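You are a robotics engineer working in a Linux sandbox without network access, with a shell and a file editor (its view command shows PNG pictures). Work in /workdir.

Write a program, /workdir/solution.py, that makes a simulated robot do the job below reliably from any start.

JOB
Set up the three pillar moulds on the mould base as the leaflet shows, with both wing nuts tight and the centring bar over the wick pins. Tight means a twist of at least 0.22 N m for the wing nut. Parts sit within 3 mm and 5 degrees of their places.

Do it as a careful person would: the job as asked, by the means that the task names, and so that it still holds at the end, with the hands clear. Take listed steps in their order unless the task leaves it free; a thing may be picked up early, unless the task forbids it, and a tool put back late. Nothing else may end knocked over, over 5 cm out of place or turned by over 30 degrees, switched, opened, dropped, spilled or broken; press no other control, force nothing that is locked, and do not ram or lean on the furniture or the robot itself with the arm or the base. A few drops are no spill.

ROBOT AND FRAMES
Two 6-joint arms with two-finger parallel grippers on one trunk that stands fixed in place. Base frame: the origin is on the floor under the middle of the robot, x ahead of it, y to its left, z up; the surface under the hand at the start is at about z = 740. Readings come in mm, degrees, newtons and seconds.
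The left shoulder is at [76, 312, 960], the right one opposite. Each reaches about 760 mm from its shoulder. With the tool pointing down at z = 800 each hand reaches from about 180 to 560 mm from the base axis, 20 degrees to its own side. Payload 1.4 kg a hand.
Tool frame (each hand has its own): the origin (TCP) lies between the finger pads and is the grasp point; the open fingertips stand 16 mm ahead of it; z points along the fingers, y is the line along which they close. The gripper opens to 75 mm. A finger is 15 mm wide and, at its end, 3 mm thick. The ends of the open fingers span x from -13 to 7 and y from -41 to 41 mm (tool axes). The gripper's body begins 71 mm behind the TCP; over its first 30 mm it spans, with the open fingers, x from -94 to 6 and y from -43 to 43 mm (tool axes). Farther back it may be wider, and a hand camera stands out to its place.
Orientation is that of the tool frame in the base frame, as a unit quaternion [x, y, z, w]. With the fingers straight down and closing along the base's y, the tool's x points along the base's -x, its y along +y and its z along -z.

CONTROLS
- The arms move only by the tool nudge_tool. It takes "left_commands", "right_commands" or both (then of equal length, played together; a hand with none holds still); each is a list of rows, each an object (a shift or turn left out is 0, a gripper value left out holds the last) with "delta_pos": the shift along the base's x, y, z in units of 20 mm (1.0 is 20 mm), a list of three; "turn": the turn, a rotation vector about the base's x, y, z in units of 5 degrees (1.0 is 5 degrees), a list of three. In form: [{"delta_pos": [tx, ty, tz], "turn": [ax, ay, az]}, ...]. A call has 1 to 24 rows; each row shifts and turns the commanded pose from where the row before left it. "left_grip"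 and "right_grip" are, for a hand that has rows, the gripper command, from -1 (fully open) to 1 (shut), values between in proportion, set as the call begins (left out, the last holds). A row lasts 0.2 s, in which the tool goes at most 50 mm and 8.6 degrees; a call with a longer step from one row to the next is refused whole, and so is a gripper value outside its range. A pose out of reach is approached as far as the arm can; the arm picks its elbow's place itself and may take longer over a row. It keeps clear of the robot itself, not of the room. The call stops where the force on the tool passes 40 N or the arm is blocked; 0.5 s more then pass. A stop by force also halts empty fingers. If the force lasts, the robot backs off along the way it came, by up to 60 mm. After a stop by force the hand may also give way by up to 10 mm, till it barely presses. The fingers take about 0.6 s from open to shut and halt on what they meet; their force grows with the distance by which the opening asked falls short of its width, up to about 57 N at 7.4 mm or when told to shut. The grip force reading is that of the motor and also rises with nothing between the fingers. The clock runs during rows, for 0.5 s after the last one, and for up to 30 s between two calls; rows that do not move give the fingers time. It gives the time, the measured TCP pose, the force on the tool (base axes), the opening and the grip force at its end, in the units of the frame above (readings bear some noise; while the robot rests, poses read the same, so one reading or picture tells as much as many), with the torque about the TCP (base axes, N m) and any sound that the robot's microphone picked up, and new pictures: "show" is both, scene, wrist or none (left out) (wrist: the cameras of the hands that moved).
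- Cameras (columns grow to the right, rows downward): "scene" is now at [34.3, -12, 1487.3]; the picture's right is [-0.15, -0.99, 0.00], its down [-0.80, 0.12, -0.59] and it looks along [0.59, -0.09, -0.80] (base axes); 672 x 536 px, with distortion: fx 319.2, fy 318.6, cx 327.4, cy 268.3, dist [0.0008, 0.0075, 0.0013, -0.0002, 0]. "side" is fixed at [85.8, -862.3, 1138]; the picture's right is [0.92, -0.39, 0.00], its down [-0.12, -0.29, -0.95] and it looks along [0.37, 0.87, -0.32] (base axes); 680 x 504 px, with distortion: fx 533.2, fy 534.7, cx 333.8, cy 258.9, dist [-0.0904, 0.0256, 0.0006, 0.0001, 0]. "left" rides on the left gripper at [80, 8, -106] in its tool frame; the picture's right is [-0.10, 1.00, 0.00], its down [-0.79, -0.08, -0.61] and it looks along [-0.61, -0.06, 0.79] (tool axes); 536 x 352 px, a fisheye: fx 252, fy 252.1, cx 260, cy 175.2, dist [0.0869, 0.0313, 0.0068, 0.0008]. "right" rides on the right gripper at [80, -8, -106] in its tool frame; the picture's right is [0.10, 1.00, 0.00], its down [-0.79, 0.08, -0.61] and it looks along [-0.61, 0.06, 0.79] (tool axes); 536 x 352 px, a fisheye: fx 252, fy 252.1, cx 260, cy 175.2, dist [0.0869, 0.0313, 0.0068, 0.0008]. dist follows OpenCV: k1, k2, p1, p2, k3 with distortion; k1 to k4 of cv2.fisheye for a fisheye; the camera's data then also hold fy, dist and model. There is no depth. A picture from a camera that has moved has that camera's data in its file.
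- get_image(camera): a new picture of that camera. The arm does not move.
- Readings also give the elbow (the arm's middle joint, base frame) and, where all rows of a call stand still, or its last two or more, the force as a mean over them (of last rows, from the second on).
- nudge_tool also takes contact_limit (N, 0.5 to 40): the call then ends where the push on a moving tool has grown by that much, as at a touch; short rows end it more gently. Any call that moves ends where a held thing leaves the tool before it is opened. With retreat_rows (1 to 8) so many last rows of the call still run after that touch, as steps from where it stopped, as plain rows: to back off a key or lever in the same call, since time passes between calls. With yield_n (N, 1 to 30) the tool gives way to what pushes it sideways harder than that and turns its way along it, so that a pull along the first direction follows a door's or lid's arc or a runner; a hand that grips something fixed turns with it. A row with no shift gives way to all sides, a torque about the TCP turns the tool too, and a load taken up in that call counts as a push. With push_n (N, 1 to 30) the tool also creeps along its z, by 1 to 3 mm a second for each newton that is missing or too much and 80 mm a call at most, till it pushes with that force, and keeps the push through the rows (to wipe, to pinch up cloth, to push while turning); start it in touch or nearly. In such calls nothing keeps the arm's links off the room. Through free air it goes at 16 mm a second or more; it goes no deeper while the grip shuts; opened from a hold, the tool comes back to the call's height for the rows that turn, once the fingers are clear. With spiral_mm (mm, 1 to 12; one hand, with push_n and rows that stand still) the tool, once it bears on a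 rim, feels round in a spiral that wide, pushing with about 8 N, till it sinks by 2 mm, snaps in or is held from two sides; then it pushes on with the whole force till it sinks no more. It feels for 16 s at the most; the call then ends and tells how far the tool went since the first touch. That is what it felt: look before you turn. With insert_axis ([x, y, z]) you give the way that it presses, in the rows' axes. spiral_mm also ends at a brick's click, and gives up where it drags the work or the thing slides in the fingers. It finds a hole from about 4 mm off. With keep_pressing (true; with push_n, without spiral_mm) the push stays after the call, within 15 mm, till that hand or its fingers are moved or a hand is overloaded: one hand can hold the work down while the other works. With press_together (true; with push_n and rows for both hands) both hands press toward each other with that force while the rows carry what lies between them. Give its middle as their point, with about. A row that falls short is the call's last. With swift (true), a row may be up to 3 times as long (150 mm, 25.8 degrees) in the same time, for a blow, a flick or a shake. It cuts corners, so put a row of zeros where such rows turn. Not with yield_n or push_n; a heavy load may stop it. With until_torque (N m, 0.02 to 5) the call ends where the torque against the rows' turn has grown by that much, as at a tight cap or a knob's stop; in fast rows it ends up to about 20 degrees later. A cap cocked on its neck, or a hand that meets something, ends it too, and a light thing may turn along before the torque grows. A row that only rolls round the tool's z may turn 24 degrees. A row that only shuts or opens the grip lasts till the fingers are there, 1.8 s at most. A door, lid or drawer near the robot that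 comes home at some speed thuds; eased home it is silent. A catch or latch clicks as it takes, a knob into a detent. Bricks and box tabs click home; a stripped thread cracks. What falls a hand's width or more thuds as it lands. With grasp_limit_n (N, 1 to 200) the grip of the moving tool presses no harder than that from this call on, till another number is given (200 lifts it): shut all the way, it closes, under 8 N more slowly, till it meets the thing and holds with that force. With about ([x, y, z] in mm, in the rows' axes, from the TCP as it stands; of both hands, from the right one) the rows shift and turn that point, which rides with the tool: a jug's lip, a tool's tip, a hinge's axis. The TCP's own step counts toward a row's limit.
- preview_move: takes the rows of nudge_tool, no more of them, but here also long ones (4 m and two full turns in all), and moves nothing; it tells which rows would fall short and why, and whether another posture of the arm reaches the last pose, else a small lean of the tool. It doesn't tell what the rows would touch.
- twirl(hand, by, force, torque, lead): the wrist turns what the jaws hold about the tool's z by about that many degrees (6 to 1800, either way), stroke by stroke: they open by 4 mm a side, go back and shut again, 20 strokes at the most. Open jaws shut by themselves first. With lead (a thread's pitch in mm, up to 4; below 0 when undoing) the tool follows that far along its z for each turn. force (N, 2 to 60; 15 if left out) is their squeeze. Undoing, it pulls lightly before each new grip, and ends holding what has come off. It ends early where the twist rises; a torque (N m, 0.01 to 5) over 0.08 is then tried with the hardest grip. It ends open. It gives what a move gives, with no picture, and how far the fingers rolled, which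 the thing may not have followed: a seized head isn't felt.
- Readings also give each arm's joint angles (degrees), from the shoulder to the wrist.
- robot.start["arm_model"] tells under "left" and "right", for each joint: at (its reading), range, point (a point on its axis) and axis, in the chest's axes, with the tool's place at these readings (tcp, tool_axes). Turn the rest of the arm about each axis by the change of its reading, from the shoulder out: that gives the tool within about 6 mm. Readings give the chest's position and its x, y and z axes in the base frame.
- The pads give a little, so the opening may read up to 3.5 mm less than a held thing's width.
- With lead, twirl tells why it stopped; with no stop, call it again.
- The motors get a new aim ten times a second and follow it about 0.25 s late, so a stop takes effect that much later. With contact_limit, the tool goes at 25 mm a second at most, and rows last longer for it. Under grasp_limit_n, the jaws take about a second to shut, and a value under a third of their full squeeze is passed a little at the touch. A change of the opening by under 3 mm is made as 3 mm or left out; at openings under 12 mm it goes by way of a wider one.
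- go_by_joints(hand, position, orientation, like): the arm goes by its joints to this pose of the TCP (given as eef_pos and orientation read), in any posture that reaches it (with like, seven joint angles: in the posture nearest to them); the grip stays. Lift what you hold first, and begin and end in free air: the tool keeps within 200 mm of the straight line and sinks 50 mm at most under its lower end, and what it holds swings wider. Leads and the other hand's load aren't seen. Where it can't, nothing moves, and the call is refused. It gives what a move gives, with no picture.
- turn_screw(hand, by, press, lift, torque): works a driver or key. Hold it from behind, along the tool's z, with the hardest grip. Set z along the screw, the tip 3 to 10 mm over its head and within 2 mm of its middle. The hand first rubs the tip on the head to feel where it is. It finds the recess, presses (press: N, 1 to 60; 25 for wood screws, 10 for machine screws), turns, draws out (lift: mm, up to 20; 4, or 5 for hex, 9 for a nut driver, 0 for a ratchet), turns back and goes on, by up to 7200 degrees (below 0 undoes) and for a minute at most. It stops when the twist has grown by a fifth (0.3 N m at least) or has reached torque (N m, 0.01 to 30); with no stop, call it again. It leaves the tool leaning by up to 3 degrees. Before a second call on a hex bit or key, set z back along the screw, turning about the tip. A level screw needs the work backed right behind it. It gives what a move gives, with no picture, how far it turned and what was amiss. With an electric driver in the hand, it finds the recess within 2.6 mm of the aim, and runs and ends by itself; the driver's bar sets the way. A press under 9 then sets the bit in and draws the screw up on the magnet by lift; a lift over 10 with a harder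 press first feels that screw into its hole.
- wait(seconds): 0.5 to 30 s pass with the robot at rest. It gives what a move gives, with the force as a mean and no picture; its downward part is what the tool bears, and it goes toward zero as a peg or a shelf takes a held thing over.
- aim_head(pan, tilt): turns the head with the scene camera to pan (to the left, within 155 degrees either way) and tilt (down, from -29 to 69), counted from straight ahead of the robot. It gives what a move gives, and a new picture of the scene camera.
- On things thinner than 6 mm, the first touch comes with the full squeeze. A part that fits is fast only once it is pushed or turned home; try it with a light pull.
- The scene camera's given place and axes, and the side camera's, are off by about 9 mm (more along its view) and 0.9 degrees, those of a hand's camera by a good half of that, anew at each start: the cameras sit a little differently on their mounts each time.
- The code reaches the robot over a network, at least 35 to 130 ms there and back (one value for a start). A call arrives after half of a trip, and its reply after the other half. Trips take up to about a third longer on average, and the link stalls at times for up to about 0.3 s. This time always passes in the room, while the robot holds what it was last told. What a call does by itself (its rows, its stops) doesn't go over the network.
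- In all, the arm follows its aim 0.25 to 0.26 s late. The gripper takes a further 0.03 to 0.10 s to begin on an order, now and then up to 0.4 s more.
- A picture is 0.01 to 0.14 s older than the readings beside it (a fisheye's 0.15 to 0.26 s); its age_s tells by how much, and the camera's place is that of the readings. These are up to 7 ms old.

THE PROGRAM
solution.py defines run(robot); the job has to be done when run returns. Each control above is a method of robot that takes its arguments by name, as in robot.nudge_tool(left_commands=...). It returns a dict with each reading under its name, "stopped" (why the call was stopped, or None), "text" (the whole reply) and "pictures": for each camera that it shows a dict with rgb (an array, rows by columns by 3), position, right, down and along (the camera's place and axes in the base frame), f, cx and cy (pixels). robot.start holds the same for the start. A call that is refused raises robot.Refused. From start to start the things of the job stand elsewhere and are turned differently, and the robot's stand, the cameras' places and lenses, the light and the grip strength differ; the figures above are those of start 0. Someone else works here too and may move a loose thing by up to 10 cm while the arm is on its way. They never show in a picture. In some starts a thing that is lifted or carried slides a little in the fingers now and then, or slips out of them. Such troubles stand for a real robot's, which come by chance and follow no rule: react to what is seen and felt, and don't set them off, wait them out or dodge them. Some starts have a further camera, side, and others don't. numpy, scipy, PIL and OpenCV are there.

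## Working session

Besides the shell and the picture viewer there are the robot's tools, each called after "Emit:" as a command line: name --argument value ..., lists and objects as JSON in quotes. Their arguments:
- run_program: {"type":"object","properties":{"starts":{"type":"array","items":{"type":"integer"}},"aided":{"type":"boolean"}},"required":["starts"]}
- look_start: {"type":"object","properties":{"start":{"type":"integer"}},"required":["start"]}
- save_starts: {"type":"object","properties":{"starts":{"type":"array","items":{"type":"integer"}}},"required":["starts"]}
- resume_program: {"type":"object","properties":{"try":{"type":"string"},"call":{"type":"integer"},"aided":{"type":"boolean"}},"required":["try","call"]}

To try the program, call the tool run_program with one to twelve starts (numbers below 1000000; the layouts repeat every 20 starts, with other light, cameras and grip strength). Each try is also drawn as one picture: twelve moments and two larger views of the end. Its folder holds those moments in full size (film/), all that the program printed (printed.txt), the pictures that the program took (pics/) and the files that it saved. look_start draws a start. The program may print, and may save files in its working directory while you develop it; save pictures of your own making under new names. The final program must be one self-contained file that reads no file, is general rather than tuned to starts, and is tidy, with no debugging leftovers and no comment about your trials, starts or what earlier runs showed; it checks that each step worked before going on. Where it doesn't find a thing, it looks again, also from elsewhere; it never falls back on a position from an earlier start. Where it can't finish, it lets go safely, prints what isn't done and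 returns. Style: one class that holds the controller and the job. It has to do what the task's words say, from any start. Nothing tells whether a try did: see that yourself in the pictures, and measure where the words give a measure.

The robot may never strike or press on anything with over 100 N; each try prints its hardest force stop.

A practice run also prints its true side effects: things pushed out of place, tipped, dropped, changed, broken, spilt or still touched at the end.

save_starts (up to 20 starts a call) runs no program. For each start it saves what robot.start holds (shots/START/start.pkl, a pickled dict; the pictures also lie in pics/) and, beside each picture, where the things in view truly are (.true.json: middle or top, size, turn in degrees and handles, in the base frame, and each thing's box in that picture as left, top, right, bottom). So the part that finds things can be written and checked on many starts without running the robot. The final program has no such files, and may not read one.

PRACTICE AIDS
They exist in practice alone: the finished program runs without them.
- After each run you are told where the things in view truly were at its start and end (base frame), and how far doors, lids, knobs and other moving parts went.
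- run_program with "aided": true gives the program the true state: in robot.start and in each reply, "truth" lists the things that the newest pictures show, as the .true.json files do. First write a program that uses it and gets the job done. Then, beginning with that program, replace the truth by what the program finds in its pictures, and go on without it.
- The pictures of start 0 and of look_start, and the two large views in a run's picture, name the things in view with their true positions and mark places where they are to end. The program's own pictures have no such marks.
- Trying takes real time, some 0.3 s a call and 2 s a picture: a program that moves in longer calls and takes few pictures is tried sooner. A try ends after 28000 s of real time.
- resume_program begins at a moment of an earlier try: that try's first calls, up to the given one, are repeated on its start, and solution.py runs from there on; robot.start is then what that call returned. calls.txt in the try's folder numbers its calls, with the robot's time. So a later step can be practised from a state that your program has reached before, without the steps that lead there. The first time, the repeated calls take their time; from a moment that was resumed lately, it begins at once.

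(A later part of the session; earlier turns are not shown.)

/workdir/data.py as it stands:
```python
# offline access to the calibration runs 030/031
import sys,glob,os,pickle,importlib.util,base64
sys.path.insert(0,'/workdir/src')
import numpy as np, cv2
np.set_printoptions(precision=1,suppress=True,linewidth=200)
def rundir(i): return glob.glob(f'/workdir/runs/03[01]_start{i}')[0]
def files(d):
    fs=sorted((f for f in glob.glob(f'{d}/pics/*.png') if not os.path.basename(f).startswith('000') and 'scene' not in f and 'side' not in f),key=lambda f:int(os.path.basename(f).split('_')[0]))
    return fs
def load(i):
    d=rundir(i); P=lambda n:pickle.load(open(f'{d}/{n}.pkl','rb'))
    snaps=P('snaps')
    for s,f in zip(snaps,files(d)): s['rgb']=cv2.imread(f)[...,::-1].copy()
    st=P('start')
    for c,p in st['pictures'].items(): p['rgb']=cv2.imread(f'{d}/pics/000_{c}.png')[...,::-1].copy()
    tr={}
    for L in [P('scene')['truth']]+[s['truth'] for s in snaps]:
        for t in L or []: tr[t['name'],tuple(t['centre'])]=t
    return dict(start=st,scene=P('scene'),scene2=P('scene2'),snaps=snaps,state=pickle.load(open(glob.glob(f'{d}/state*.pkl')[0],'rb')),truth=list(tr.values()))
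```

```bash
cd /workdir; sed -n 1,215p src/job.py
```

```text
from ctl import *
#--
    def check_hold(self, arm, v):
        """See how the held part sits in the fingers."""
        held = arm.held
        lever = np.eye(6)
        lever[:3, 3:] = np.radians(np.cross(np.eye(3), held.first[:3, 3] - held.pad)).T
        doubt = lever @ np.diag(held.part.give) ** 2 @ lever.T
        tool = v.T @ inv(arm.mount)
        held.part.T = tool @ held.T
        others = [(shape, inv(tool) @ T) for shape, T in self.around(held.part, held.part.T)]
        own = Bag(**{**vars(v), 'T': arm.mount})
        found = max((fit([own], held.part.shape, frame(x * X) @ held.T, doubt, others, (6, 4, 3, 2, 2), held.first) for x in (0, -3, 3)),
                    key=lambda f: f.score)
        if found.score > .4:
            held.T = found.T
        held.part.T = tool @ held.T

    # Planning

    def options(self, arm, part, places, rise, gape):
        """For each place and grasp, how awkward the best tool pose is, and how the part is turned for it."""
        places = places[:, None] @ part.same
        poses = places[:, :, None] @ np.array([g.T for g in part.grasps])
        cost = np.full(poses.shape[:3], np.inf)
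        for k, g in enumerate(part.grasps):
            at = np.nonzero((poses[:, :, k, 2, 2] < -.05) & (abs(poses[:, :, k, 2, 1]) < .6))
            ways = poses[:, :, k][at]
            ways = np.array([ways, ways @ frame(-BACK * Z), frame(rise * Z) @ ways])
            q = joints(arm, ways)
            spare = room(arm, q).min(0)
            fine = spare > 1
            if fine.any():
                at, ways = tuple(i[fine] for i in at), ways[:2, fine]
                free = np.minimum(*(self.clearance(arm, way, min(75, g.width + gape), part, g.touch) for way in ways))
                sight = np.linspace((ways[0] @ arm.mount)[:, :3, 3], places[at][:, :3, 3] + 12 * Z, 30, axis=1)[:, :-3]
                cost[..., k][at] = np.where(free > 0, 12 / spare[fine] + 6 / (abs(free) + .5) + (q[0, fine, 5] / 150) ** 2 + g.cost / 2
                                            + np.interp(self.least_gap(sight, 0, part), [0, 12], [4, 0]), np.inf)
        return cost.min(1), places[np.arange(len(places))[:, None], cost.argmin(1)]

    def choices(self, part, places, rise, gape=16):
        """The options of both arms, indexed by arm, place and grasp."""
        return [np.array(a) for a in zip(*(self.options(arm, part, np.array(places), rise, gape) for arm in self.arms))]

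    def rested(self, part, spots, lean, yaws):
        """Poses of the part set down on the spots, leaning by so much about its x."""
        return (np.array(spots)[:, None] @ ROUND[::24 // yaws] @ resting(part, lean)).reshape(-1, 4, 4)

    def spots(self, part):
        """Free, level places between the part and the base, where it can be stood for another grasp."""
        ends = np.array([board.T[:3, 3] for board in self.boards])
        x, y = spread(ends[:, 0].mean() + np.arange(-100, 131, 23), np.arange(ends[1, 1] - 85, ends[0, 1] + 86, 23))
        P = np.c_[x, y, 0 * x + TABLE]
        r = part.blocks[0, 3]
        fine = np.ones(len(P), bool)
        for board in self.boards:
            inside = (np.array([130, 110]) - abs(put(inv(board.T), P)[:, :2])).min(1)
            P[inside > 0, 2] = BOARD
            fine &= abs(inside) > r + 8
        for thing in self.things:
            if thing is not part and thing.T is not None:
                fine &= distance(thing, P + Z * 17) > (16 if thing.kind == 'board' else r + 30)
        P = P[fine]
        P = P[np.argsort(np.linalg.norm(P - part.T[:3, 3], axis=1) + np.linalg.norm(P - self.base.T[:3, 3], axis=1))]
        chosen = []
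        for p in P:
            if len(chosen) < 16 and all(np.linalg.norm(p - c) > 55 for c in chosen):
                chosen.append(p)
        return [frame(p) for p in chosen]

    def sweeps(self, arm, nut, T):
        """How far each grasp can turn a nut at T in one stroke, for starts ten degrees apart."""
        way = screwed(T[:3, 3], np.arange(0, 360, 10))[:, None] @ T @ np.array([g.T for g in nut.grasps])
        q = joints(arm, way)
        fine = (room(arm, q) > 2) & [not g.touch for g in nut.grasps]
        if fine.any():
            fine[fine] = self.clearance(arm, way[fine], 50, nut) > .5
        fine &= np.roll(fine, -1, 0) & (abs(np.roll(q[..., 5], -1, 0) - q[..., 5]) < 60)
        return np.array([np.cumprod(np.roll(fine, -k, 0), 0).sum(0) for k in range(36)]) * 10

    def goals(self, part):
        """The options for bringing a part home; a nut must leave the wrist room to turn it."""
        home = self.base.T @ part.home
        if part.kind != 'nut':
            return self.choices(part, [home], part.rise, 7)
        sweeps = np.array([self.sweeps(arm, part, home) for arm in self.arms])
        places = home @ frames(np.zeros(3), spin(Z, -np.arange(0, 360, 10)))
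        return np.where(sweeps > 70, 6 - sweeps / 40, np.inf), np.broadcast_to(places[:, None], sweeps.shape + (4, 4))

    def plan(self, part):
        """The next move of a part: straight to its goal if that is easy, else to a spot from which it is."""
        start, taken = self.choices(part, [part.T], 30)
        lying = part.T[2, 2] < .8 if part.kind == 'nut' else abs(part.T[2, 2]) < .8
        spots = self.spots(part)
        if lying and part.kind == 'nut':
            goals = np.concatenate([self.rested(part, spots[:8], lean, 12) for lean in (24, 31, 37)])
            goal, left = self.choices(part, goals, 30)
            goal += np.interp(goals[:, 2, 2], [.8, .91], [6, 0])[:, None]
        else:
            goal, left = self.goals(part)
        cost = start + goal
        final = not (lying and part.kind == 'nut')
        if cost.min() > (9 if final else 22) and part.kind != 'pin' and spots:
            stops = [self.rested(part, spots, 0, 24 if part.kind in ('plate', 'bar', 'nut') else 1)] if final else []
            if lying:
                stops.append(self.rested(part, spots[:8], 90 if part.kind == 'tube' else 116, 12))
            stop, staged = self.choices(part, np.concatenate(stops), 30)
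            staging = start + stop + (stop + goal.min(1, keepdims=True)).min((0, 2))[:, None] + 1
            if staging.min() < cost.min():
                cost, left, final = staging, staged, False
        if cost.min() == np.inf:
            raise Setback('no grasp is in reach')
        i, j, k = np.unravel_index(cost.argmin(), cost.shape)
        return Bag(cost=cost.min(), arm=self.arms[i], grasp=part.grasps[k], start=taken[i, 0, k], end=left[i, j, k], final=final)

    # Handling

    def take(self, arm, part, g, force):
        """Move in on a part from behind the grasp and shut the fingers on it."""
        before = arm.opening
        for back in (22, 8, 0):
            self.line(arm, part.T @ g.T @ frame(-back * Z))
        self.settle(arm, part.T @ g.T, .8, 2, g.pad)
        if g.touch:
            self.line(arm, frame(-2 * Z) @ part.T @ g.T, touch=True)
        width = self.grip(arm, 0, force)
        if not max(g.width - 5, 1) < width < g.width + 3:
            self.grip(arm, before)
            self.line(arm, self.pose(arm) @ frame(-BACK * Z), 10)
            raise Setback('the fingers did not close on it')
        first = moved(frame(), gap(inv(self.pose(arm)) @ part.T @ g.T, frame()) * [1, 0, 1, 0, 1, 0]) @ inv(g.T)
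        arm.held = Bag(part=part, T=first, first=first, pad=g.pad, width=width, origin=part.T)

    def pick(self, move, part):
        arm, g = self.make_way(move.arm), move.grasp
        part.T = move.start
        self.grip(arm, min(75, g.width + 16))
        self.travel(arm, part.T @ g.T @ frame(-BACK * Z))
        found = self.refit(part, [self.look(arm, part.T[:3, 3])], 14, [4, 4, .7, .5, .5, 2])
        if found.score < .35:
            raise Setback('it is not where it was')
        part.T = found.T
        self.take(arm, part, g, part.force)
        self.line(arm, frame(30 * Z) @ self.pose(arm), 6)

    def release(self, arm, back=BACK):
        held, arm.held = arm.held, None
        held.part.T = self.pose(arm) @ held.T
        self.grip(arm, np.clip(held.width + (7 if held.part.kind == 'plate' else 11), 14, 75))
        self.line(arm, self.pose(arm) @ frame(-back * Z), 10)

    def lower(self, arm, T, end=-1.):
        """Lower the held part toward a pose till it is there or bears on something."""
        stalls = 0
        while self.height(arm, T) > end and stalls < 2:
            before = self.height(arm, T)
            self.line(arm, frame(Z * min(before - 3.5, before * .4)) @ T @ inv(arm.held.T), 3, touch=True)
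            stalls = stalls + 1 if before - self.height(arm, T) < 1 else 0

    def press(self, arm, T, force, shake):
        """Push the held part down toward a pose with a growing force."""
        held, drift = arm.held, np.zeros(6)
        miss = gap(self.pose(arm) @ held.T, T)
        for push in [*np.arange(4, force, 3), force, force]:
            before, goal = miss[2], frame(Z * miss[2]) @ T @ inv(held.T)
            drift += .5 * (joints(arm, goal) - joints(arm, self.pose(arm))) * (push > 4)
            stopped = self.bear(arm, goal, held.T[:3, 3], -push * Z, shake, drift)
            miss = gap(self.pose(arm) @ held.T, T)
            if stopped or miss[2] < -6 or np.linalg.norm(miss[:2]) > 6 or (miss[2] < 1.5 and before - miss[2] < 1.2):
                break
        self.relax(arm)

    def set_down(self, arm, T):
        self.travel(arm, frame(25 * Z) @ T @ inv(arm.held.T))
        self.check_hold(arm, self.look(arm, T[:3, 3]))
        self.lower(arm, T, -4)
        self.relax(arm)
        self.release(arm)

    def plain_spot(self, arm, T):
        """A pose near T in which the camera sees the held part's foot against the bare table."""
        poses = frames(T[:3, 3] + [s * r + Z * h for h in (10, 50) for r in (50, 80, 110) for s in ring(1, 0, n=12)], T[:3, :3])
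        poses = poses[(room(arm, joints(arm, poses)) > 2) & (self.clearance(arm, poses) > 15)]
        if not len(poses):
            return T
        feet, eyes = (poses @ arm.held.T)[:, :3, 3], (poses @ arm.mount)[:, :3, 3]
        behind = np.linspace(feet, feet + (feet - eyes) * ((TABLE - feet[:, 2]) / (feet - eyes)[:, 2])[:, None], 8, axis=1)
        free = np.min([distance(t, behind).min(1) for t in self.things if t.T is not None and t is not arm.held.part], 0)
        return poses[np.argmax(np.minimum(free, 35) - np.linalg.norm(poses[:, :3, 3] - T[:3, 3], axis=1) / 20)]

    def hover(self, arm, T, height):
        """Bring the held part exactly over a pose."""
        self.settle(arm, frame(height * Z) @ T @ inv(arm.held.T), .6, 4, arm.held.T[:3, 3])

    def height(self, arm, T):
        """How far the held part is over a pose."""
        return (self.pose(arm) @ arm.held.T - T)[2, 3]

    def anchor(self, arm, thing, v, reach, doubt):
        """Let a thing whose place is known show where the hand is; gives the fit."""
        found = self.refit(thing, [v], reach, doubt)
        if found.score > .45:
            arm.foot = frame(thing.T[:3, 3] - found.T[:3, 3]) @ arm.foot
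            v.T = self.pose(arm) @ arm.mount
        return found

    def take_aim(self, arm, T):
        """See where the held part and its place are from the hand."""
        part = arm.held.part
        v = self.look(arm, T[:3, 3])
        if part.kind in ('pin', 'tube'):
            seal = min(self.seals, key=lambda s: np.linalg.norm(s.T[:3, 3] - T[:3, 3]))
            self.anchor(arm, seal, v, 4, [1.5, 1.5, .2, .2, .2, .2])
        if part.kind != 'pin':
            self.check_hold(arm, v)
```

```bash
cd /workdir; sed -n 216,400p src/job.py; cat devtail.py; cat ed.py
```

```text
    def thread(self, arm, T):
        """Turn the held nut onto its stud, and try it with a light pull."""
        held = arm.held
        self.lower(arm, T, -4)
        down = frame(self.height(arm, T) * Z) @ T @ inv(held.T)
        self.bear(arm, down, held.T[:3, 3], -3 * Z)
        way = screwed(T[:3, 3], np.arange(5, 61, 5)) @ down
        self.follow(arm, way, touch=True)
        before = self.height(arm, T)
        self.bear(arm, way[-1], held.T[:3, 3], 5 * Z)
        caught = self.height(arm, T) < min(before + 3.5, 3.5)
        self.relax(arm)
        return caught

    def push_home(self, arm, T):
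        """Lower the held part into its place and press it home."""
        part = arm.held.part
        self.lower(arm, T)
        self.press(arm, T, part.push, part.shake)
        self.look(arm, T[:3, 3])
        return self.height(arm, T) < part.mouth / 3 + 2.5

    def seat(self, arm, T):
        """Bring the held part home, feeling about for its place if it does not go in at once."""
        held, part = arm.held, arm.held.part
        above = frame((part.rise + 8) * Z) @ T
        if part.kind == 'pin':
            self.travel(arm, self.plain_spot(arm, above @ inv(held.T)), 15)
            self.check_hold(arm, self.snap(arm))
        self.travel(arm, above @ inv(held.T), 15)
        self.hover(arm, T, part.rise + 4)
        self.take_aim(arm, T)
        for aside in np.r_[np.zeros((2, 3)), ring(1.5, 0, n=5), ring(2.8, 0, n=5)]:
            self.hover(arm, T, part.mouth + 4)
            self.take_aim(arm, T)
            self.hover(arm, frame(aside) @ T, part.mouth + 2.5)
            if (self.thread if part.kind == 'nut' else self.push_home)(arm, frame(aside) @ T):
                break
        else:
            self.hover(arm, T, part.rise + 8)
            raise Setback('it does not go into its place')
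        self.release(arm)
        part.T = frame(T[:3, 3], part.T[:3, :3]) if part.kind == 'nut' else T
        found = self.refit(part, [self.look(arm, T[:3, 3])], 6, [2, 2, 1, 2, 2, 2])
        miss = abs(gap(found.T, part.T))
        part.seated = found.score > .3 and miss[:3].max() < 5 and miss[3:5].max() < 6
        if not part.seated:
            part.T = found.T
            raise Setback('it does not sit in its place')

    def install(self, part):
        """Take a part one move nearer to its place."""
        self.locate(part)
        if part is self.bar:
            self.align_pins()
        self.inspect(part)
        move = self.plan(part)
        self.pick(move, part)
        (self.seat if move.final else self.set_down)(move.arm, move.end)

    def stroke(self, arm, nut):
        """Turn a nut on as far as the wrist goes; gives whether it is tight."""
        sweeps = self.sweeps(arm, nut, nut.T)[::18]
        j, k = np.unravel_index((np.minimum(sweeps, 200) - [10 * g.cost for g in nut.grasps]).argmax(), sweeps.shape)
        g, nut.T = nut.grasps[k], nut.T @ nut.same[j]
        self.travel(arm, nut.T @ g.T @ frame(-25 * Z), 8)
        found = self.anchor(arm, nut, self.look(arm, nut.T[:3, 3]), 6, [2, 2, .5, .3, .3, 8])
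        if found.score > .45:
            nut.T = frame(nut.T[:3, 3], spin(Z, angle(Z, X, found.T[:3, 0])))
        self.take(arm, nut, g, 200)

        def turned(degrees):
            return screwed((self.pose(arm) @ arm.held.T)[:3, 3], degrees) @ self.pose(arm)

        def twist():
            return self.now[arm.side + '_ft_torque'][2]
        start, tight = self.pose(arm), False
        if self.follow(arm, turned(np.arange(5, min(sweeps[j, k], 221), 5)), until_torque=.25):
            for _ in range(5):
                self.follow(arm, turned([2, 4]), touch=True)
                tight = twist() > TIGHT
                if tight:
                    break
            self.relax(arm)
        after = screwed(nut.T[:3, 3], (10 - angle(Z, start[:3, 1], self.pose(arm)[:3, 1])) % 360 - 10) @ nut.T
        self.release(arm, 25)
        nut.T = after
        return tight

    def tighten(self, nut):
        arm = self.make_way(max(self.arms, key=lambda a: self.sweeps(a, nut, nut.T).max()))
        self.grip(arm, 50)
        for _ in range(40):
            if self.stroke(arm, nut):
                nut.tight = True
                return
        raise Setback('it does not get tight')

    def tip_offsets(self):
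        """How far the pins' tips stand from where they would if the pins were upright."""
        views = self.two_views(put(self.base.T, Z * 125))
        dx, dy = spread(*[np.arange(-10, 10.1, .5)] * 2)
        offsets, out = np.c_[dx, dy, 0 * dx], []
        for pin in self.pins:
            P = put(self.base.T, pin.home[:3, 3]) + (offsets + 126 * Z)[:, None] * np.c_[[.86, .89, .92, .95, .975, .99, 1.03]]
            votes = 0
            for v in views:
                grey = cv2.GaussianBlur(v.rgb.min(2) / (v.rgb.max(2) + 15.), (0, 0), .8)
                side = unit(np.cross(Z, P - v.T[:3, 3])) * 3.2
                middle, left, right = (sample(grey, pixel(v, P + s * side)) for s in (0, -1, 1))
                votes = votes + (middle - np.maximum(left, right)) @ [1, 1, 1, 1, 1, 1, -1.5]
            out.append(offsets[votes.argmax()])
        return out

    def align_pins(self):
        """Stand the pins upright, so that their tips meet the bar's holes."""
        for _ in range(4):
            offsets = self.tip_offsets()
            for pin, offset in zip(self.pins, offsets):
                pin.T = frame(put(self.base.T, pin.home[:3, 3]), turn(np.degrees(np.cross(Z, offset) / 126)))
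            leaning = [(pin, offset) for pin, offset in zip(self.pins, offsets) if np.linalg.norm(offset) > 1.6]
            if not leaning:
                break
            for pin, offset in leaning:
                cost, poses = self.choices(pin, [pin.T], 10)
                i, j, k = np.unravel_index(cost.argmin(), cost.shape)
                arm, g, pin.T = self.make_way(self.arms[i]), pin.grasps[k], poses[i, j, k]
                self.grip(arm, 20)
                self.travel(arm, pin.T @ g.T @ frame(-25 * Z), 10)
                self.look(arm, pin.T[:3, 3])
                self.take(arm, pin, g, 10)
                self.settle(arm, frame(-offset) @ pin.T @ g.T, .5, 4, g.pad)
                self.release(arm, 25)

    def empty_hands(self):
        for arm in self.arms:
            if arm.held:
                self.set_down(arm, arm.held.origin)

    def persist(self, part, step, done):
        """Repeat a step till it has worked, putting back what is in hand after each setback."""
        for _ in range(12):
            if done():
                return
            try:
                self.empty_hands()
                step(part)
            except Setback as trouble:
                print(f'{part.name}: {trouble}')
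        if not done():
            raise LookupError(f'the {part.name} could not be set up')

    def get_ready(self):
        self.fold(self.left)
        for arm in self.arms:
            self.park(arm)
        self.find_bench()
        self.calibrate()

    def assemble(self):
        for part in self.parts:
            self.persist(part, self.install, lambda: part.seated)
            if part is self.nuts[-1]:
                for nut in self.nuts:
                    self.persist(nut, self.tighten, lambda: nut.tight)

    def withdraw(self):
        self.empty_hands()
        for arm in self.arms:
            self.park(arm)

    def run(self):
        for steps in (self.get_ready, self.assemble), (self.withdraw,):
            try:
                for step in steps:
                    step()
            except (Setback, LookupError, self.robot.Refused) as trouble:
                print('Cannot go on:', trouble)
        undone = [f'{p.name} not in place' for p in self.parts if not p.seated] + ['wing nut not tight' for n in self.nuts if not n.tight]
        print('Not done: ' + ', '.join(undone) if undone else 'The moulds are set up.')


def run(robot):
    Moulds(robot).run()
import pickle, base64, time as _time, traceback
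np.set_printoptions(precision=1, suppress=True, linewidth=200)
LOG, FITS, PICS, BEAR, CALLS, SNAPS = [], [], [], [], [], []
_fit = fit
def fit(views, shape, T, doubt, others=(), reaches=(5, 3, 2, 2), prior=None, **k):
    k['reaches'] = reaches
    if prior is not None: k['prior'] = prior
    f = _fit(views, shape, T, doubt, others, **k)
    m = Dev.me
    name = next((t.name for t in m.things if t.shape is shape), '?')
    FITS.append(dict(name=name, views=[(getattr(v,'n',-1), getattr(v,'side',''), v.T) for v in views], free=[np.packbits(v.free) for v in views], T0=k.get('prior', T), T1=T, T=f.T, score=f.score, seen=f.seen, doubt=doubt, k=k,
                     others=[(next((t.name for t in m.things if t.shape is s), '?'), at) for s, at in others]))
    if np.ravel(doubt)[0] != 20: LOG.append(f"   fit#{len(FITS)-1} {name} pic{[getattr(v,'n',-1) for v in views]} score {f.score:.2f} seen {f.seen:.0f} d {gap(f.T, k.get('prior', T))}")
    return f
class Spy:
    def __init__(s, robot): s.r, s.start, s.Refused, s.n, s.last = robot, robot.start, robot.Refused, 0, None
    def __getattr__(s, name):
        def f(**k):
            r = getattr(s.r, name)(**k); s.n += 1; s.last = r
            if name != 'get_image': CALLS.append((s.n, name, k, {a: b for a, b in r.items() if a not in ('pictures', 'truth')}))
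            side = k.get('hand') or k.get('camera') or ('left' if 'left_commands' in k else 'right')
            if name != 'get_image' and side in ('left', 'right'):
                LOG.append(f"{s.n} {r['time']} {name[:5]} {side[0]} n{len(k.get(side+'_commands',[]))} { {a:b for a,b in k.items() if 'commands' not in a} or ''} {np.array(r[side+'_eef_pos'])} F{np.array(r[side+'_force'])} o{r[side+'_opening']} {r['stopped'] or ''}"
                           + ''.join(' | ' + l for l in r['text'].split('\n') if not l.startswith(('time','left_','right_','chest','head pan','left joints','right joints'))))
            return r
        return f
def truth_pose(t, h):
    R = turn(Z * t['yaw'])
    if t['tilt'] > 45 and 'tube' in t['name']: R = R @ turn((X if t['tilt'] > 80 else -Y) * t['tilt'])
    return frame(t['centre'], R) @ frame(-Z * h / 2)
def tilt_of(T): return int(np.degrees(np.arccos(np.clip(T[2, 2], -1, 1))).round())
class Dev(Moulds):
    def __init__(self, robot):
        Dev.me = self; self.truth = []; super().__init__(Spy(robot))
    def note(self, *a): LOG.append('>> ' + ' '.join(str(x) for x in a))
    def tr(self, p, L=None):
        c = middle_of(p, p.T) if p.T is not None else np.zeros(3); L = [t for t in L or self.truth or [] if t['name'].replace('mould ', '') in p.name]
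        return L and (lambda t: (t['centre'], t['yaw'], t['tilt']))(min(L, key=lambda t: np.linalg.norm(t['centre'] - c)))
    def est(self, p): return None if p.T is None else (middle_of(p, p.T).round().tolist(), int(angle(Z, X, p.T[:3, 0])), tilt_of(p.T))
    def snap(self, arm):
        v = super().snap(arm); v.n, v.side = self.robot.n, arm.side; PICS.append(v.n); SNAPS.append(dict(n=v.n, side=arm.side, T=v.T, q=arm.q, play=arm.play, read=reading(self.now, arm.side), opening=self.now[arm.side + '_opening'], truth=self.robot.last.get('truth')))
        self.truth = self.robot.last.get('truth'); return v
    def survey(self, afresh):
        n = len(SNAPS); self.note('SURVEY', afresh, [p.name for p in self.parts if p.T is None]); super().survey(afresh)
        L = [t for s in SNAPS[n:] for t in s['truth'] or []]
        for p in self.parts:
            if not p.seated: self.note('  found', p.name, self.est(p), self.tr(p, L))
    def inspect(self, p):
        try: super().inspect(p)
        finally: self.note('INSPECT', p.name, self.est(p), self.tr(p))
    def check_hold(self, arm, v):
        super().check_hold(arm, v); self.note('HOLD', gap(arm.held.T, arm.held.first), self.est(arm.held.part), self.tr(arm.held.part))
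    def plan(self, part):
        m = super().plan(part); self.note('PLAN', part.name, m.arm.side, 'cost %.1f' % m.cost, 'final', m.final, 'grasp', next(i for i, g in enumerate(part.grasps) if g is m.grasp), m.start[:3, 3], m.end[:3, 3], 'tilts', 180 - tilt_of(m.start @ m.grasp.T), 180 - tilt_of(m.end @ m.grasp.T), tilt_of(m.end)); return m
    def miss(self, label, arm, T): self.note(label, gap(self.pose(arm) @ arm.held.T, T), self.now[arm.side + '_force'])
    def hover(self, arm, T, h): super().hover(arm, T, h); self.miss('hover', arm, T)
    def lower(self, arm, T, *a): super().lower(arm, T, *a); self.miss('lower', arm, T)
    def press(self, arm, T, *a): super().press(arm, T, *a); self.miss('press', arm, T)
    def push_home(self, arm, T):
        r = super().push_home(arm, T); self.miss(f'PUSH {r}', arm, T); self.note('  is', self.tr(arm.held.part)); return r
    def thread(self, arm, T):
        r = super().thread(arm, T); self.miss(f'THREAD {r}', arm, T); return r
    def seat(self, arm, T):
        p = arm.held.part
        try: super().seat(arm, T)
        finally: self.note('SEAT', p.name, p.seated, self.est(p), self.tr(p))
    def stroke(self, arm, nut):
        r = super().stroke(arm, nut); self.note('STROKE', r, self.est(nut), self.tr(nut)); return r
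    def tip_offsets(self):
        r = super().tip_offsets(); self.note('TIPS', *[o[:2] for o in r], [(t['centre'], t['tilt']) for t in self.truth or [] if t['name'] == 'wick pin']); return r
    def persist(self, part, step, done):
        if done(): return
        def wrapped(p):
            try: step(p)
            except Setback as e: self.note('SETBACK', p.name, e, 'call', self.robot.n); raise
        super().persist(part, wrapped, done); self.mark(part.name)
    def state(self):
        return pickle.dumps(dict(n=self.robot.n, errors=self.errors, changed=self.changed, things=[{k: v for k, v in vars(t).items() if k in ('T', 'seated', 'tight')} for t in self.things],
                                 arms=[{k: v for k, v in vars(a).items() if k not in ('marks', 'sights', 'held', 'view')} for a in self.arms]))
    def restore(self, s):
        self.robot.n, self.errors, self.changed = s['n'], s['errors'], s['changed']
        for t, d in zip(self.things, s['things']): vars(t).update(d)
        for a, d in zip(self.arms, s['arms']): vars(a).update(d)
    def mark(self, label):
        self.call('wait', seconds=.5); LOG.append(f'== MARK {label} call {self.robot.n} t {self.now["time"]}'); open(f'state{self.robot.n}.pkl', 'wb').write(self.state()); open('log.txt', 'w').write('\n'.join(LOG) + '\n')
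    def get_ready(self):
        if not STATES: super().get_ready(); self.mark('calibrated')
def run(robot):
    t0 = _time.time()
    if STATES:
        robot.start = {**pickle.loads(base64.b64decode(STATES['start'])), **{k: v for k, v in robot.start.items() if k != 'pictures'}}
        for p in robot.start['pictures'].values(): p['rgb'] = np.full((352, 536, 3), 100, np.uint8)
    open('start.pkl', 'wb').write(pickle.dumps({**robot.start, 'truth': None, 'pictures': {c: {k: v for k, v in p.items() if k != 'rgb'} for c, p in robot.start['pictures'].items()}}))
    m = Dev(robot)
    if STATES: m.restore(pickle.loads(base64.b64decode(STATES['state'])))
    try:
        script(m)
    except Exception:
        print(traceback.format_exc()[-500:])
    open('log.txt', 'w').write('\n'.join(LOG) + '\n'); pickle.dump(FITS, open('fits.pkl', 'wb')); pickle.dump(CALLS, open('calls.pkl', 'wb')); pickle.dump(SNAPS, open('snaps.pkl', 'wb')); pickle.dump(PICS, open('picnums.pkl', 'wb'))
    print('calls', m.robot.n, 'real', round(_time.time() - t0))
def edit(f,*pairs):
    s=open(f).read()
    for a,b in pairs:
        assert s.count(a)==1,(s.count(a),a)
        s=s.replace(a,b,1)
    open(f,'w').write(s)
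def cut(f,a,b,new):
    s=open(f).read(); i=s.index(a); j=len(s) if b is None else s.index(b,i); open(f,'w').write(s[:i]+new+s[j:])
```

```bash
cd /workdir; cat d8.py prof.py; cat dry.py; ls -la runs/032_start13 | head -40; grep -n "tints\|\.lab\b\|\.dark" src/*.py | cut -c1-140
```

```text
# replay of find_bench + calibrate on the stored views
from d3 import *
for i in map(int,sys.argv[1:]):
    D,m,_=bench(i); t0=time.time(); g=lambda n:[t for t in D['truth'] if t['name']==n][0]
    Q={s:(lambda L:L[-5:]+L[:-5])([x for x in D['snaps'] if x['side']==s]) for s in('left','right')}
    def travel(arm,T,margin=0):
        s=m.cur=Q[arm.side].pop(0); arm.q,arm.play=s['q'],s['play']; m.now={**m.now,arm.side+'_eef_pos':s['read'][:3,3],arm.side+'_orientation':Rotation.from_matrix(s['read'][:3,:3]).as_quat(),arm.side+'_opening':75}
    m.travel=travel; m.park=lambda a:None; m.outlooks=lambda *a:range(5); m.round_trip=lambda a:range(len(Q[a.side]))
    m.robot.get_image=lambda camera:{'pictures':{camera:{**D['start']['pictures'][camera],'rgb':m.cur['rgb']}}}
    m.calibrate()
    print(i,round(time.time()-t0),[''.join(s.mark.name[0] for s in a.sights) for a in m.arms],'rev %.2f'%sum(s.reversed for a in m.arms for s in a.sights),
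      *[gap(t.T,s[0])[[0,1,5]] for t,s in zip(m.landmarks,D['state']['things'])],'leaf',None if m.furniture[0].T is None else (put(m.furniture[0].T,96.5*X)[:2]-g('mould leaflet')['centre'][:2]).round(),'tray',None if m.furniture[1].T is None else (m.furniture[1].T-m.boards[1].T)[:2,3].round(),flush=True)
import sys,cProfile,pstats,resource,runpy
sys.argv=sys.argv[1:]; p=cProfile.Profile(); p.enable()
try: runpy.run_path(sys.argv[0],run_name='__main__')
finally:
    p.disable(); s=pstats.Stats(p).stats
    L=sorted(((v[3],v[2],v[0],k[2]) for k,v in s.items() if 'core.py' in k[0] or 'solution.py' in k[0]),reverse=True)[:16]
    print(' | '.join(f'{n} {c:.1f}/{t:.1f}s x{k}' for c,t,k,n in L)); print('peak MB',resource.getrusage(0).ru_maxrss//1024)
from data import *
import solution as S, time
from solution import *
class Fake:
    class Refused(Exception): pass
    def __init__(s,D):
        s.start=D['start']; s.now=dict(s.start); s.a={h:make_arm(s.start,h) for h in('left','right')}; s.T={h:reading(s.start,h) for h in s.a}; s.n=0; s.width=0; s.limit=0
    def nudge_tool(s,**k):
        s.now=dict(s.now,stopped=None,text='',time=s.now['time']+.5); s.n+=1
        for h in s.a:
            rows=k.get(h+'_commands',[]); assert len(rows)<=24; s.now['time']+=.2*len(rows)
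            for r in rows:
                d=np.r_[np.array(r.get('delta_pos',[0,0,0]))*20,np.array(r.get('turn',[0,0,0]))*5]
                assert np.linalg.norm(d[:3])<50 and np.linalg.norm(d[3:])<8.6,d
                s.T[h]=moved(s.T[h],d); q=inverse(s.a[h],s.T[h]); s.limit=min(s.limit,room(s.a[h],q))
                s.now[h+'_joint angles']=list(np.insert(q,2,0))
            s.now[h+'_eef_pos']=s.T[h][:3,3]; s.now[h+'_orientation']=Rotation.from_matrix(s.T[h][:3,:3]).as_quat(); s.now[h+'_ft_torque']=[0,0,1]
            if h+'_grip' in k:
                assert -1<=k[h+'_grip']<=1
                o=(1-k[h+'_grip'])*37.5; s.now[h+'_opening']=o if o>0 else s.width
        if 'until_torque' in k: s.now['stopped']='torque'
        return s.now
    def wait(s,**k): return s.now
    def get_image(s,camera): return dict(s.now,pictures=s.start['pictures'],truth=[])
S._fit=lambda views,shape,T,*a,**k:Bag(T=k.get('prior',T),score=.9,seen=999); S.slide=lambda v,s,T,*a,**k:T
def nut_pose(p,t):
    T=frame(R=turn(Z*t['yaw'])@turn(X*t['tilt'])); return frame(t['centre']-middle_of(p,T))@T
class Dry(Dev):
    def get_ready(m):
        D=m.D; g=lambda n:[t for t in D['truth'] if t['name']==n]
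        for t,s in zip(m.landmarks,D['state']['things']): t.T=s[0]
        off=np.r_[m.base.T[:2,3]-g('mould base')[0]['centre'][:2],0]
        m.rack_pins(); m.shelf.T=m.boards[0].T; L=g('mould leaflet')[0]
        m.furniture[0].T=frame([*L['centre'][:2],740]+off,turn(Z*wrap(L['yaw'],90)))@frame(-96.5*X); m.furniture[1].T=frame(m.boards[1].T[:3,3]+[230,-215,0])
        for p in m.seals+m.tubes+[m.plate,m.bar]:
            t=[t for t in D['truth'] if t['name'].replace('mould ','')==p.name][0]; p.T=frame(off)@truth_pose(t,np.ptp(corners(p)[:,2]))
        for p,t in zip(m.nuts,g('wing nut')): p.T=frame(off)@nut_pose(p,t)
        m.changed=False
        for a in m.arms: m.park(a)
    def take(m,arm,part,g,f): m.robot.r.width=g.width; super().take(arm,part,g,f)
    def tumble(m,part,*a): return Bag(T=part.T,score=.9)
    def laid(m,p,T): return (super().laid(p,T)[0] if p.kind=='nut' and 10<tilt_of(T)<45 else T),True
    def press(m,arm,T,*a): m.hover(arm,T,0)
    def thread(m,arm,T): super().thread(arm,T); return True
    def tip_offsets(m): super().tip_offsets(); m.k=getattr(m,'k',0)+1; return [np.array([3.,4,0])*(m.k<2)]*3
    def mark(m,l): pass
    def set_down(m,arm,T): p=arm.held.part; super().set_down(arm,T); p.T=T
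os.makedirs('tmp/fake',exist_ok=True); os.chdir('tmp/fake')
for i in map(int,sys.argv[1:]):
    LOG.clear(); D=load(i); f=Fake(D); m=Dry(f); m.D=D; t=time.time(); m.run()
    print(i,round(time.time()-t),f.n,round(f.now['time']),round(f.limit),' '.join((lambda w:w[-1][:2]+w[0][0]+':'+l.split('cost ')[0].split()[-1][0]+l.split('cost ')[1].split()[0]+('' if 'True' in l else '*'))(l[8:].split(' left')[0].split(' right')[0].split()) for l in LOG if l.startswith('>> PLAN')),flush=True)
    open(f'log{i}.txt','w').write('\n'.join(LOG))
total 76572
drwxr-xr-x  4 agent agent     4096 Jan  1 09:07 .
drwxr-xr-x 74 agent agent     4096 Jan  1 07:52 ..
-rw-r--r--  1 agent agent  2678740 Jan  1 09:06 calls.pkl
-rw-r--r--  1 agent agent    30097 Jan  1  1970 calls.txt
drwxr-xr-x  2 agent agent     4096 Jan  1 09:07 film
-rw-r--r--  1 agent agent  1344521 Jan  1  1970 film.png
-rw-r--r--  1 agent agent 73267144 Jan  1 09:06 fits.pkl
-rw-r--r--  1 agent agent   195108 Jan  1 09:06 log.txt
-rw-r--r--  1 agent agent      588 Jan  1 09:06 picnums.pkl
drwxr-xr-x  2 agent agent    20480 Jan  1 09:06 pics
-rw-r--r--  1 agent agent       87 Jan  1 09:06 printed.txt
-rw-r--r--  1 agent agent   612302 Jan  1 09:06 snaps.pkl
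-rw-r--r--  1 agent agent    90090 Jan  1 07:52 solution.py
-rw-r--r--  1 agent agent     5287 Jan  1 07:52 start.pkl
-rw-r--r--  1 agent agent     8096 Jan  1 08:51 state1076.pkl
-rw-r--r--  1 agent agent     8084 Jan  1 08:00 state126.pkl
-rw-r--r--  1 agent agent     8097 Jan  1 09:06 state1282.pkl
-rw-r--r--  1 agent agent     8085 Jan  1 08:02 state165.pkl
-rw-r--r--  1 agent agent     8086 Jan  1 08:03 state227.pkl
-rw-r--r--  1 agent agent     8088 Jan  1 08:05 state271.pkl
-rw-r--r--  1 agent agent     8089 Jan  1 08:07 state316.pkl
-rw-r--r--  1 agent agent     8090 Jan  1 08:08 state356.pkl
-rw-r--r--  1 agent agent     8091 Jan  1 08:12 state458.pkl
-rw-r--r--  1 agent agent     8092 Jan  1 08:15 state512.pkl
-rw-r--r--  1 agent agent     8093 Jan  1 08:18 state574.pkl
-rw-r--r--  1 agent agent     8094 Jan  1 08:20 state611.pkl
-rw-r--r--  1 agent agent     6105 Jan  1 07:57 state68.pkl
-rw-r--r--  1 agent agent     8095 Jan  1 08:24 state698.pkl
-rw-r--r--  1 agent agent     8096 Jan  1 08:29 state790.pkl
-rw-r--r--  1 agent agent     8096 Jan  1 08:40 state931.pkl
src/ctl.py:217:        v.free = 1 - cv2.dilate(cv2.morphologyEx(self.blind(arm) & v.dark, cv2.MORPH_OPEN, np.ones((3, 3))), np.ones((7, 7)))
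src/find.py:34:            _, labels, _, centres = cv2.connectedComponentsWithStats((v.tints['brass'] > BRASSY).astype(np.uint8))
src/seek.py:26:        total = total + np.dstack([sample(v.tints[tint].clip(0, 1), uv), grain(sample(v.lab, uv))]) * weight[..., None]
src/vis.py:143:    v.dark = (smooth.max(2) < .55 * level) & (np.ptp(smooth, axis=2) < .12 * level)
src/vis.py:144:    v.lab = np.dstack([(r + g + b) / 3, 1.6 * (r - g), 1.1 * ((r + g) / 2 - b)]) * np.float32(180 / level)
src/vis.py:146:    v.tints = {'red': (r - g) / total / .33, 'blue': (b - r) / total / .3, 'brass': (np.minimum(r, g) - b) / total / .24}
src/vis.py:148:    _, patches = cv2.connectedComponents((v.tints['brass'] + glare > BRASSY).astype(np.uint8))
src/vis.py:149:    share = np.bincount(patches.ravel(), (v.tints['brass'] > BRASSY).ravel()) / np.maximum(np.bincount(patches.ravel()), 1)
src/vis.py:150:    v.tints['brass'] += glare * (share > .1)[patches]
src/vis.py:151:    v.channels = np.dstack([v.lab, *(np.minimum(t, 1.1) * 120 for t in v.tints.values())])
src/vis.py:152:    v.tints['wood'] = np.minimum((r - b) / total / .1, 3 - 4 * v.tints['red'])
src/vis.py:153:    v.tints['grey'] = np.minimum(1.3 - (2 * g - r - b) / total / .03, 2 - abs(r - b) / total / .04)
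src/vis.py:154:    v.tints['gold'] = (v.tints['brass'] - .5) / .2
src/vis.py:155:    v.tints['shade'] = 2 - g / level / .4
src/vis.py:317:                v.grain = cv2.GaussianBlur(grain(v.lab) * v.free[..., None], (0, 0), 1.2)
```

```bash
cd /workdir; grep -n "MARK\|SETBACK" runs/032_start3/log.txt | head -40; grep -n "THREAD" runs/032_start3/log.txt; free -m; nproc
```

```text
38:== MARK calibrated call 67 t 184.7
305:== MARK large seal call 128 t 326.3
390:== MARK medium seal call 167 t 394.9
477:== MARK small seal call 209 t 462.9
598:== MARK large wick pin call 277 t 595.0
684:== MARK medium wick pin call 321 t 668.9
765:== MARK small wick pin call 361 t 732.9
849:== MARK large tube call 400 t 796.2
981:== MARK medium tube call 465 t 910.8
1124:== MARK small tube call 537 t 1028.8
1155:>> SETBACK clamp plate the fingers did not close on it call 552
1232:== MARK clamp plate call 591 t 1115.8
1368:== MARK wing nut call 657 t 1221.0
1460:>> SETBACK wing nut it slipped out of the fingers call 700
1642:== MARK wing nut call 791 t 1463.6
1678:>> SETBACK wing nut the fingers did not close on it call 819
1700:>> SETBACK wing nut the fingers did not close on it call 837
1722:>> SETBACK wing nut the fingers did not close on it call 855
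1739:>> SETBACK wing nut the fingers did not close on it call 868
1755:>> SETBACK wing nut the fingers did not close on it call 880
1771:>> SETBACK wing nut the fingers did not close on it call 892
1787:>> SETBACK wing nut the fingers did not close on it call 904
1803:>> SETBACK wing nut the fingers did not close on it call 916
1819:>> SETBACK wing nut the fingers did not close on it call 928
1835:>> SETBACK wing nut the fingers did not close on it call 940
1851:>> SETBACK wing nut the fingers did not close on it call 952
1867:>> SETBACK wing nut the fingers did not close on it call 964
1359:>> THREAD True [ -6.5   1.4  -7.   -0.4   0.6 -60. ] [2.5, 0.8, 3.1]
1633:>> THREAD True [  3.3   0.8  -1.1   0.   -0.4 -60.2] [-1.2, -0.7, -0.4]
               total        used        free      shared  buff/cache   available
Mem:            3984         342        3489          13         377        3642
Swap:              0           0           0
2
```

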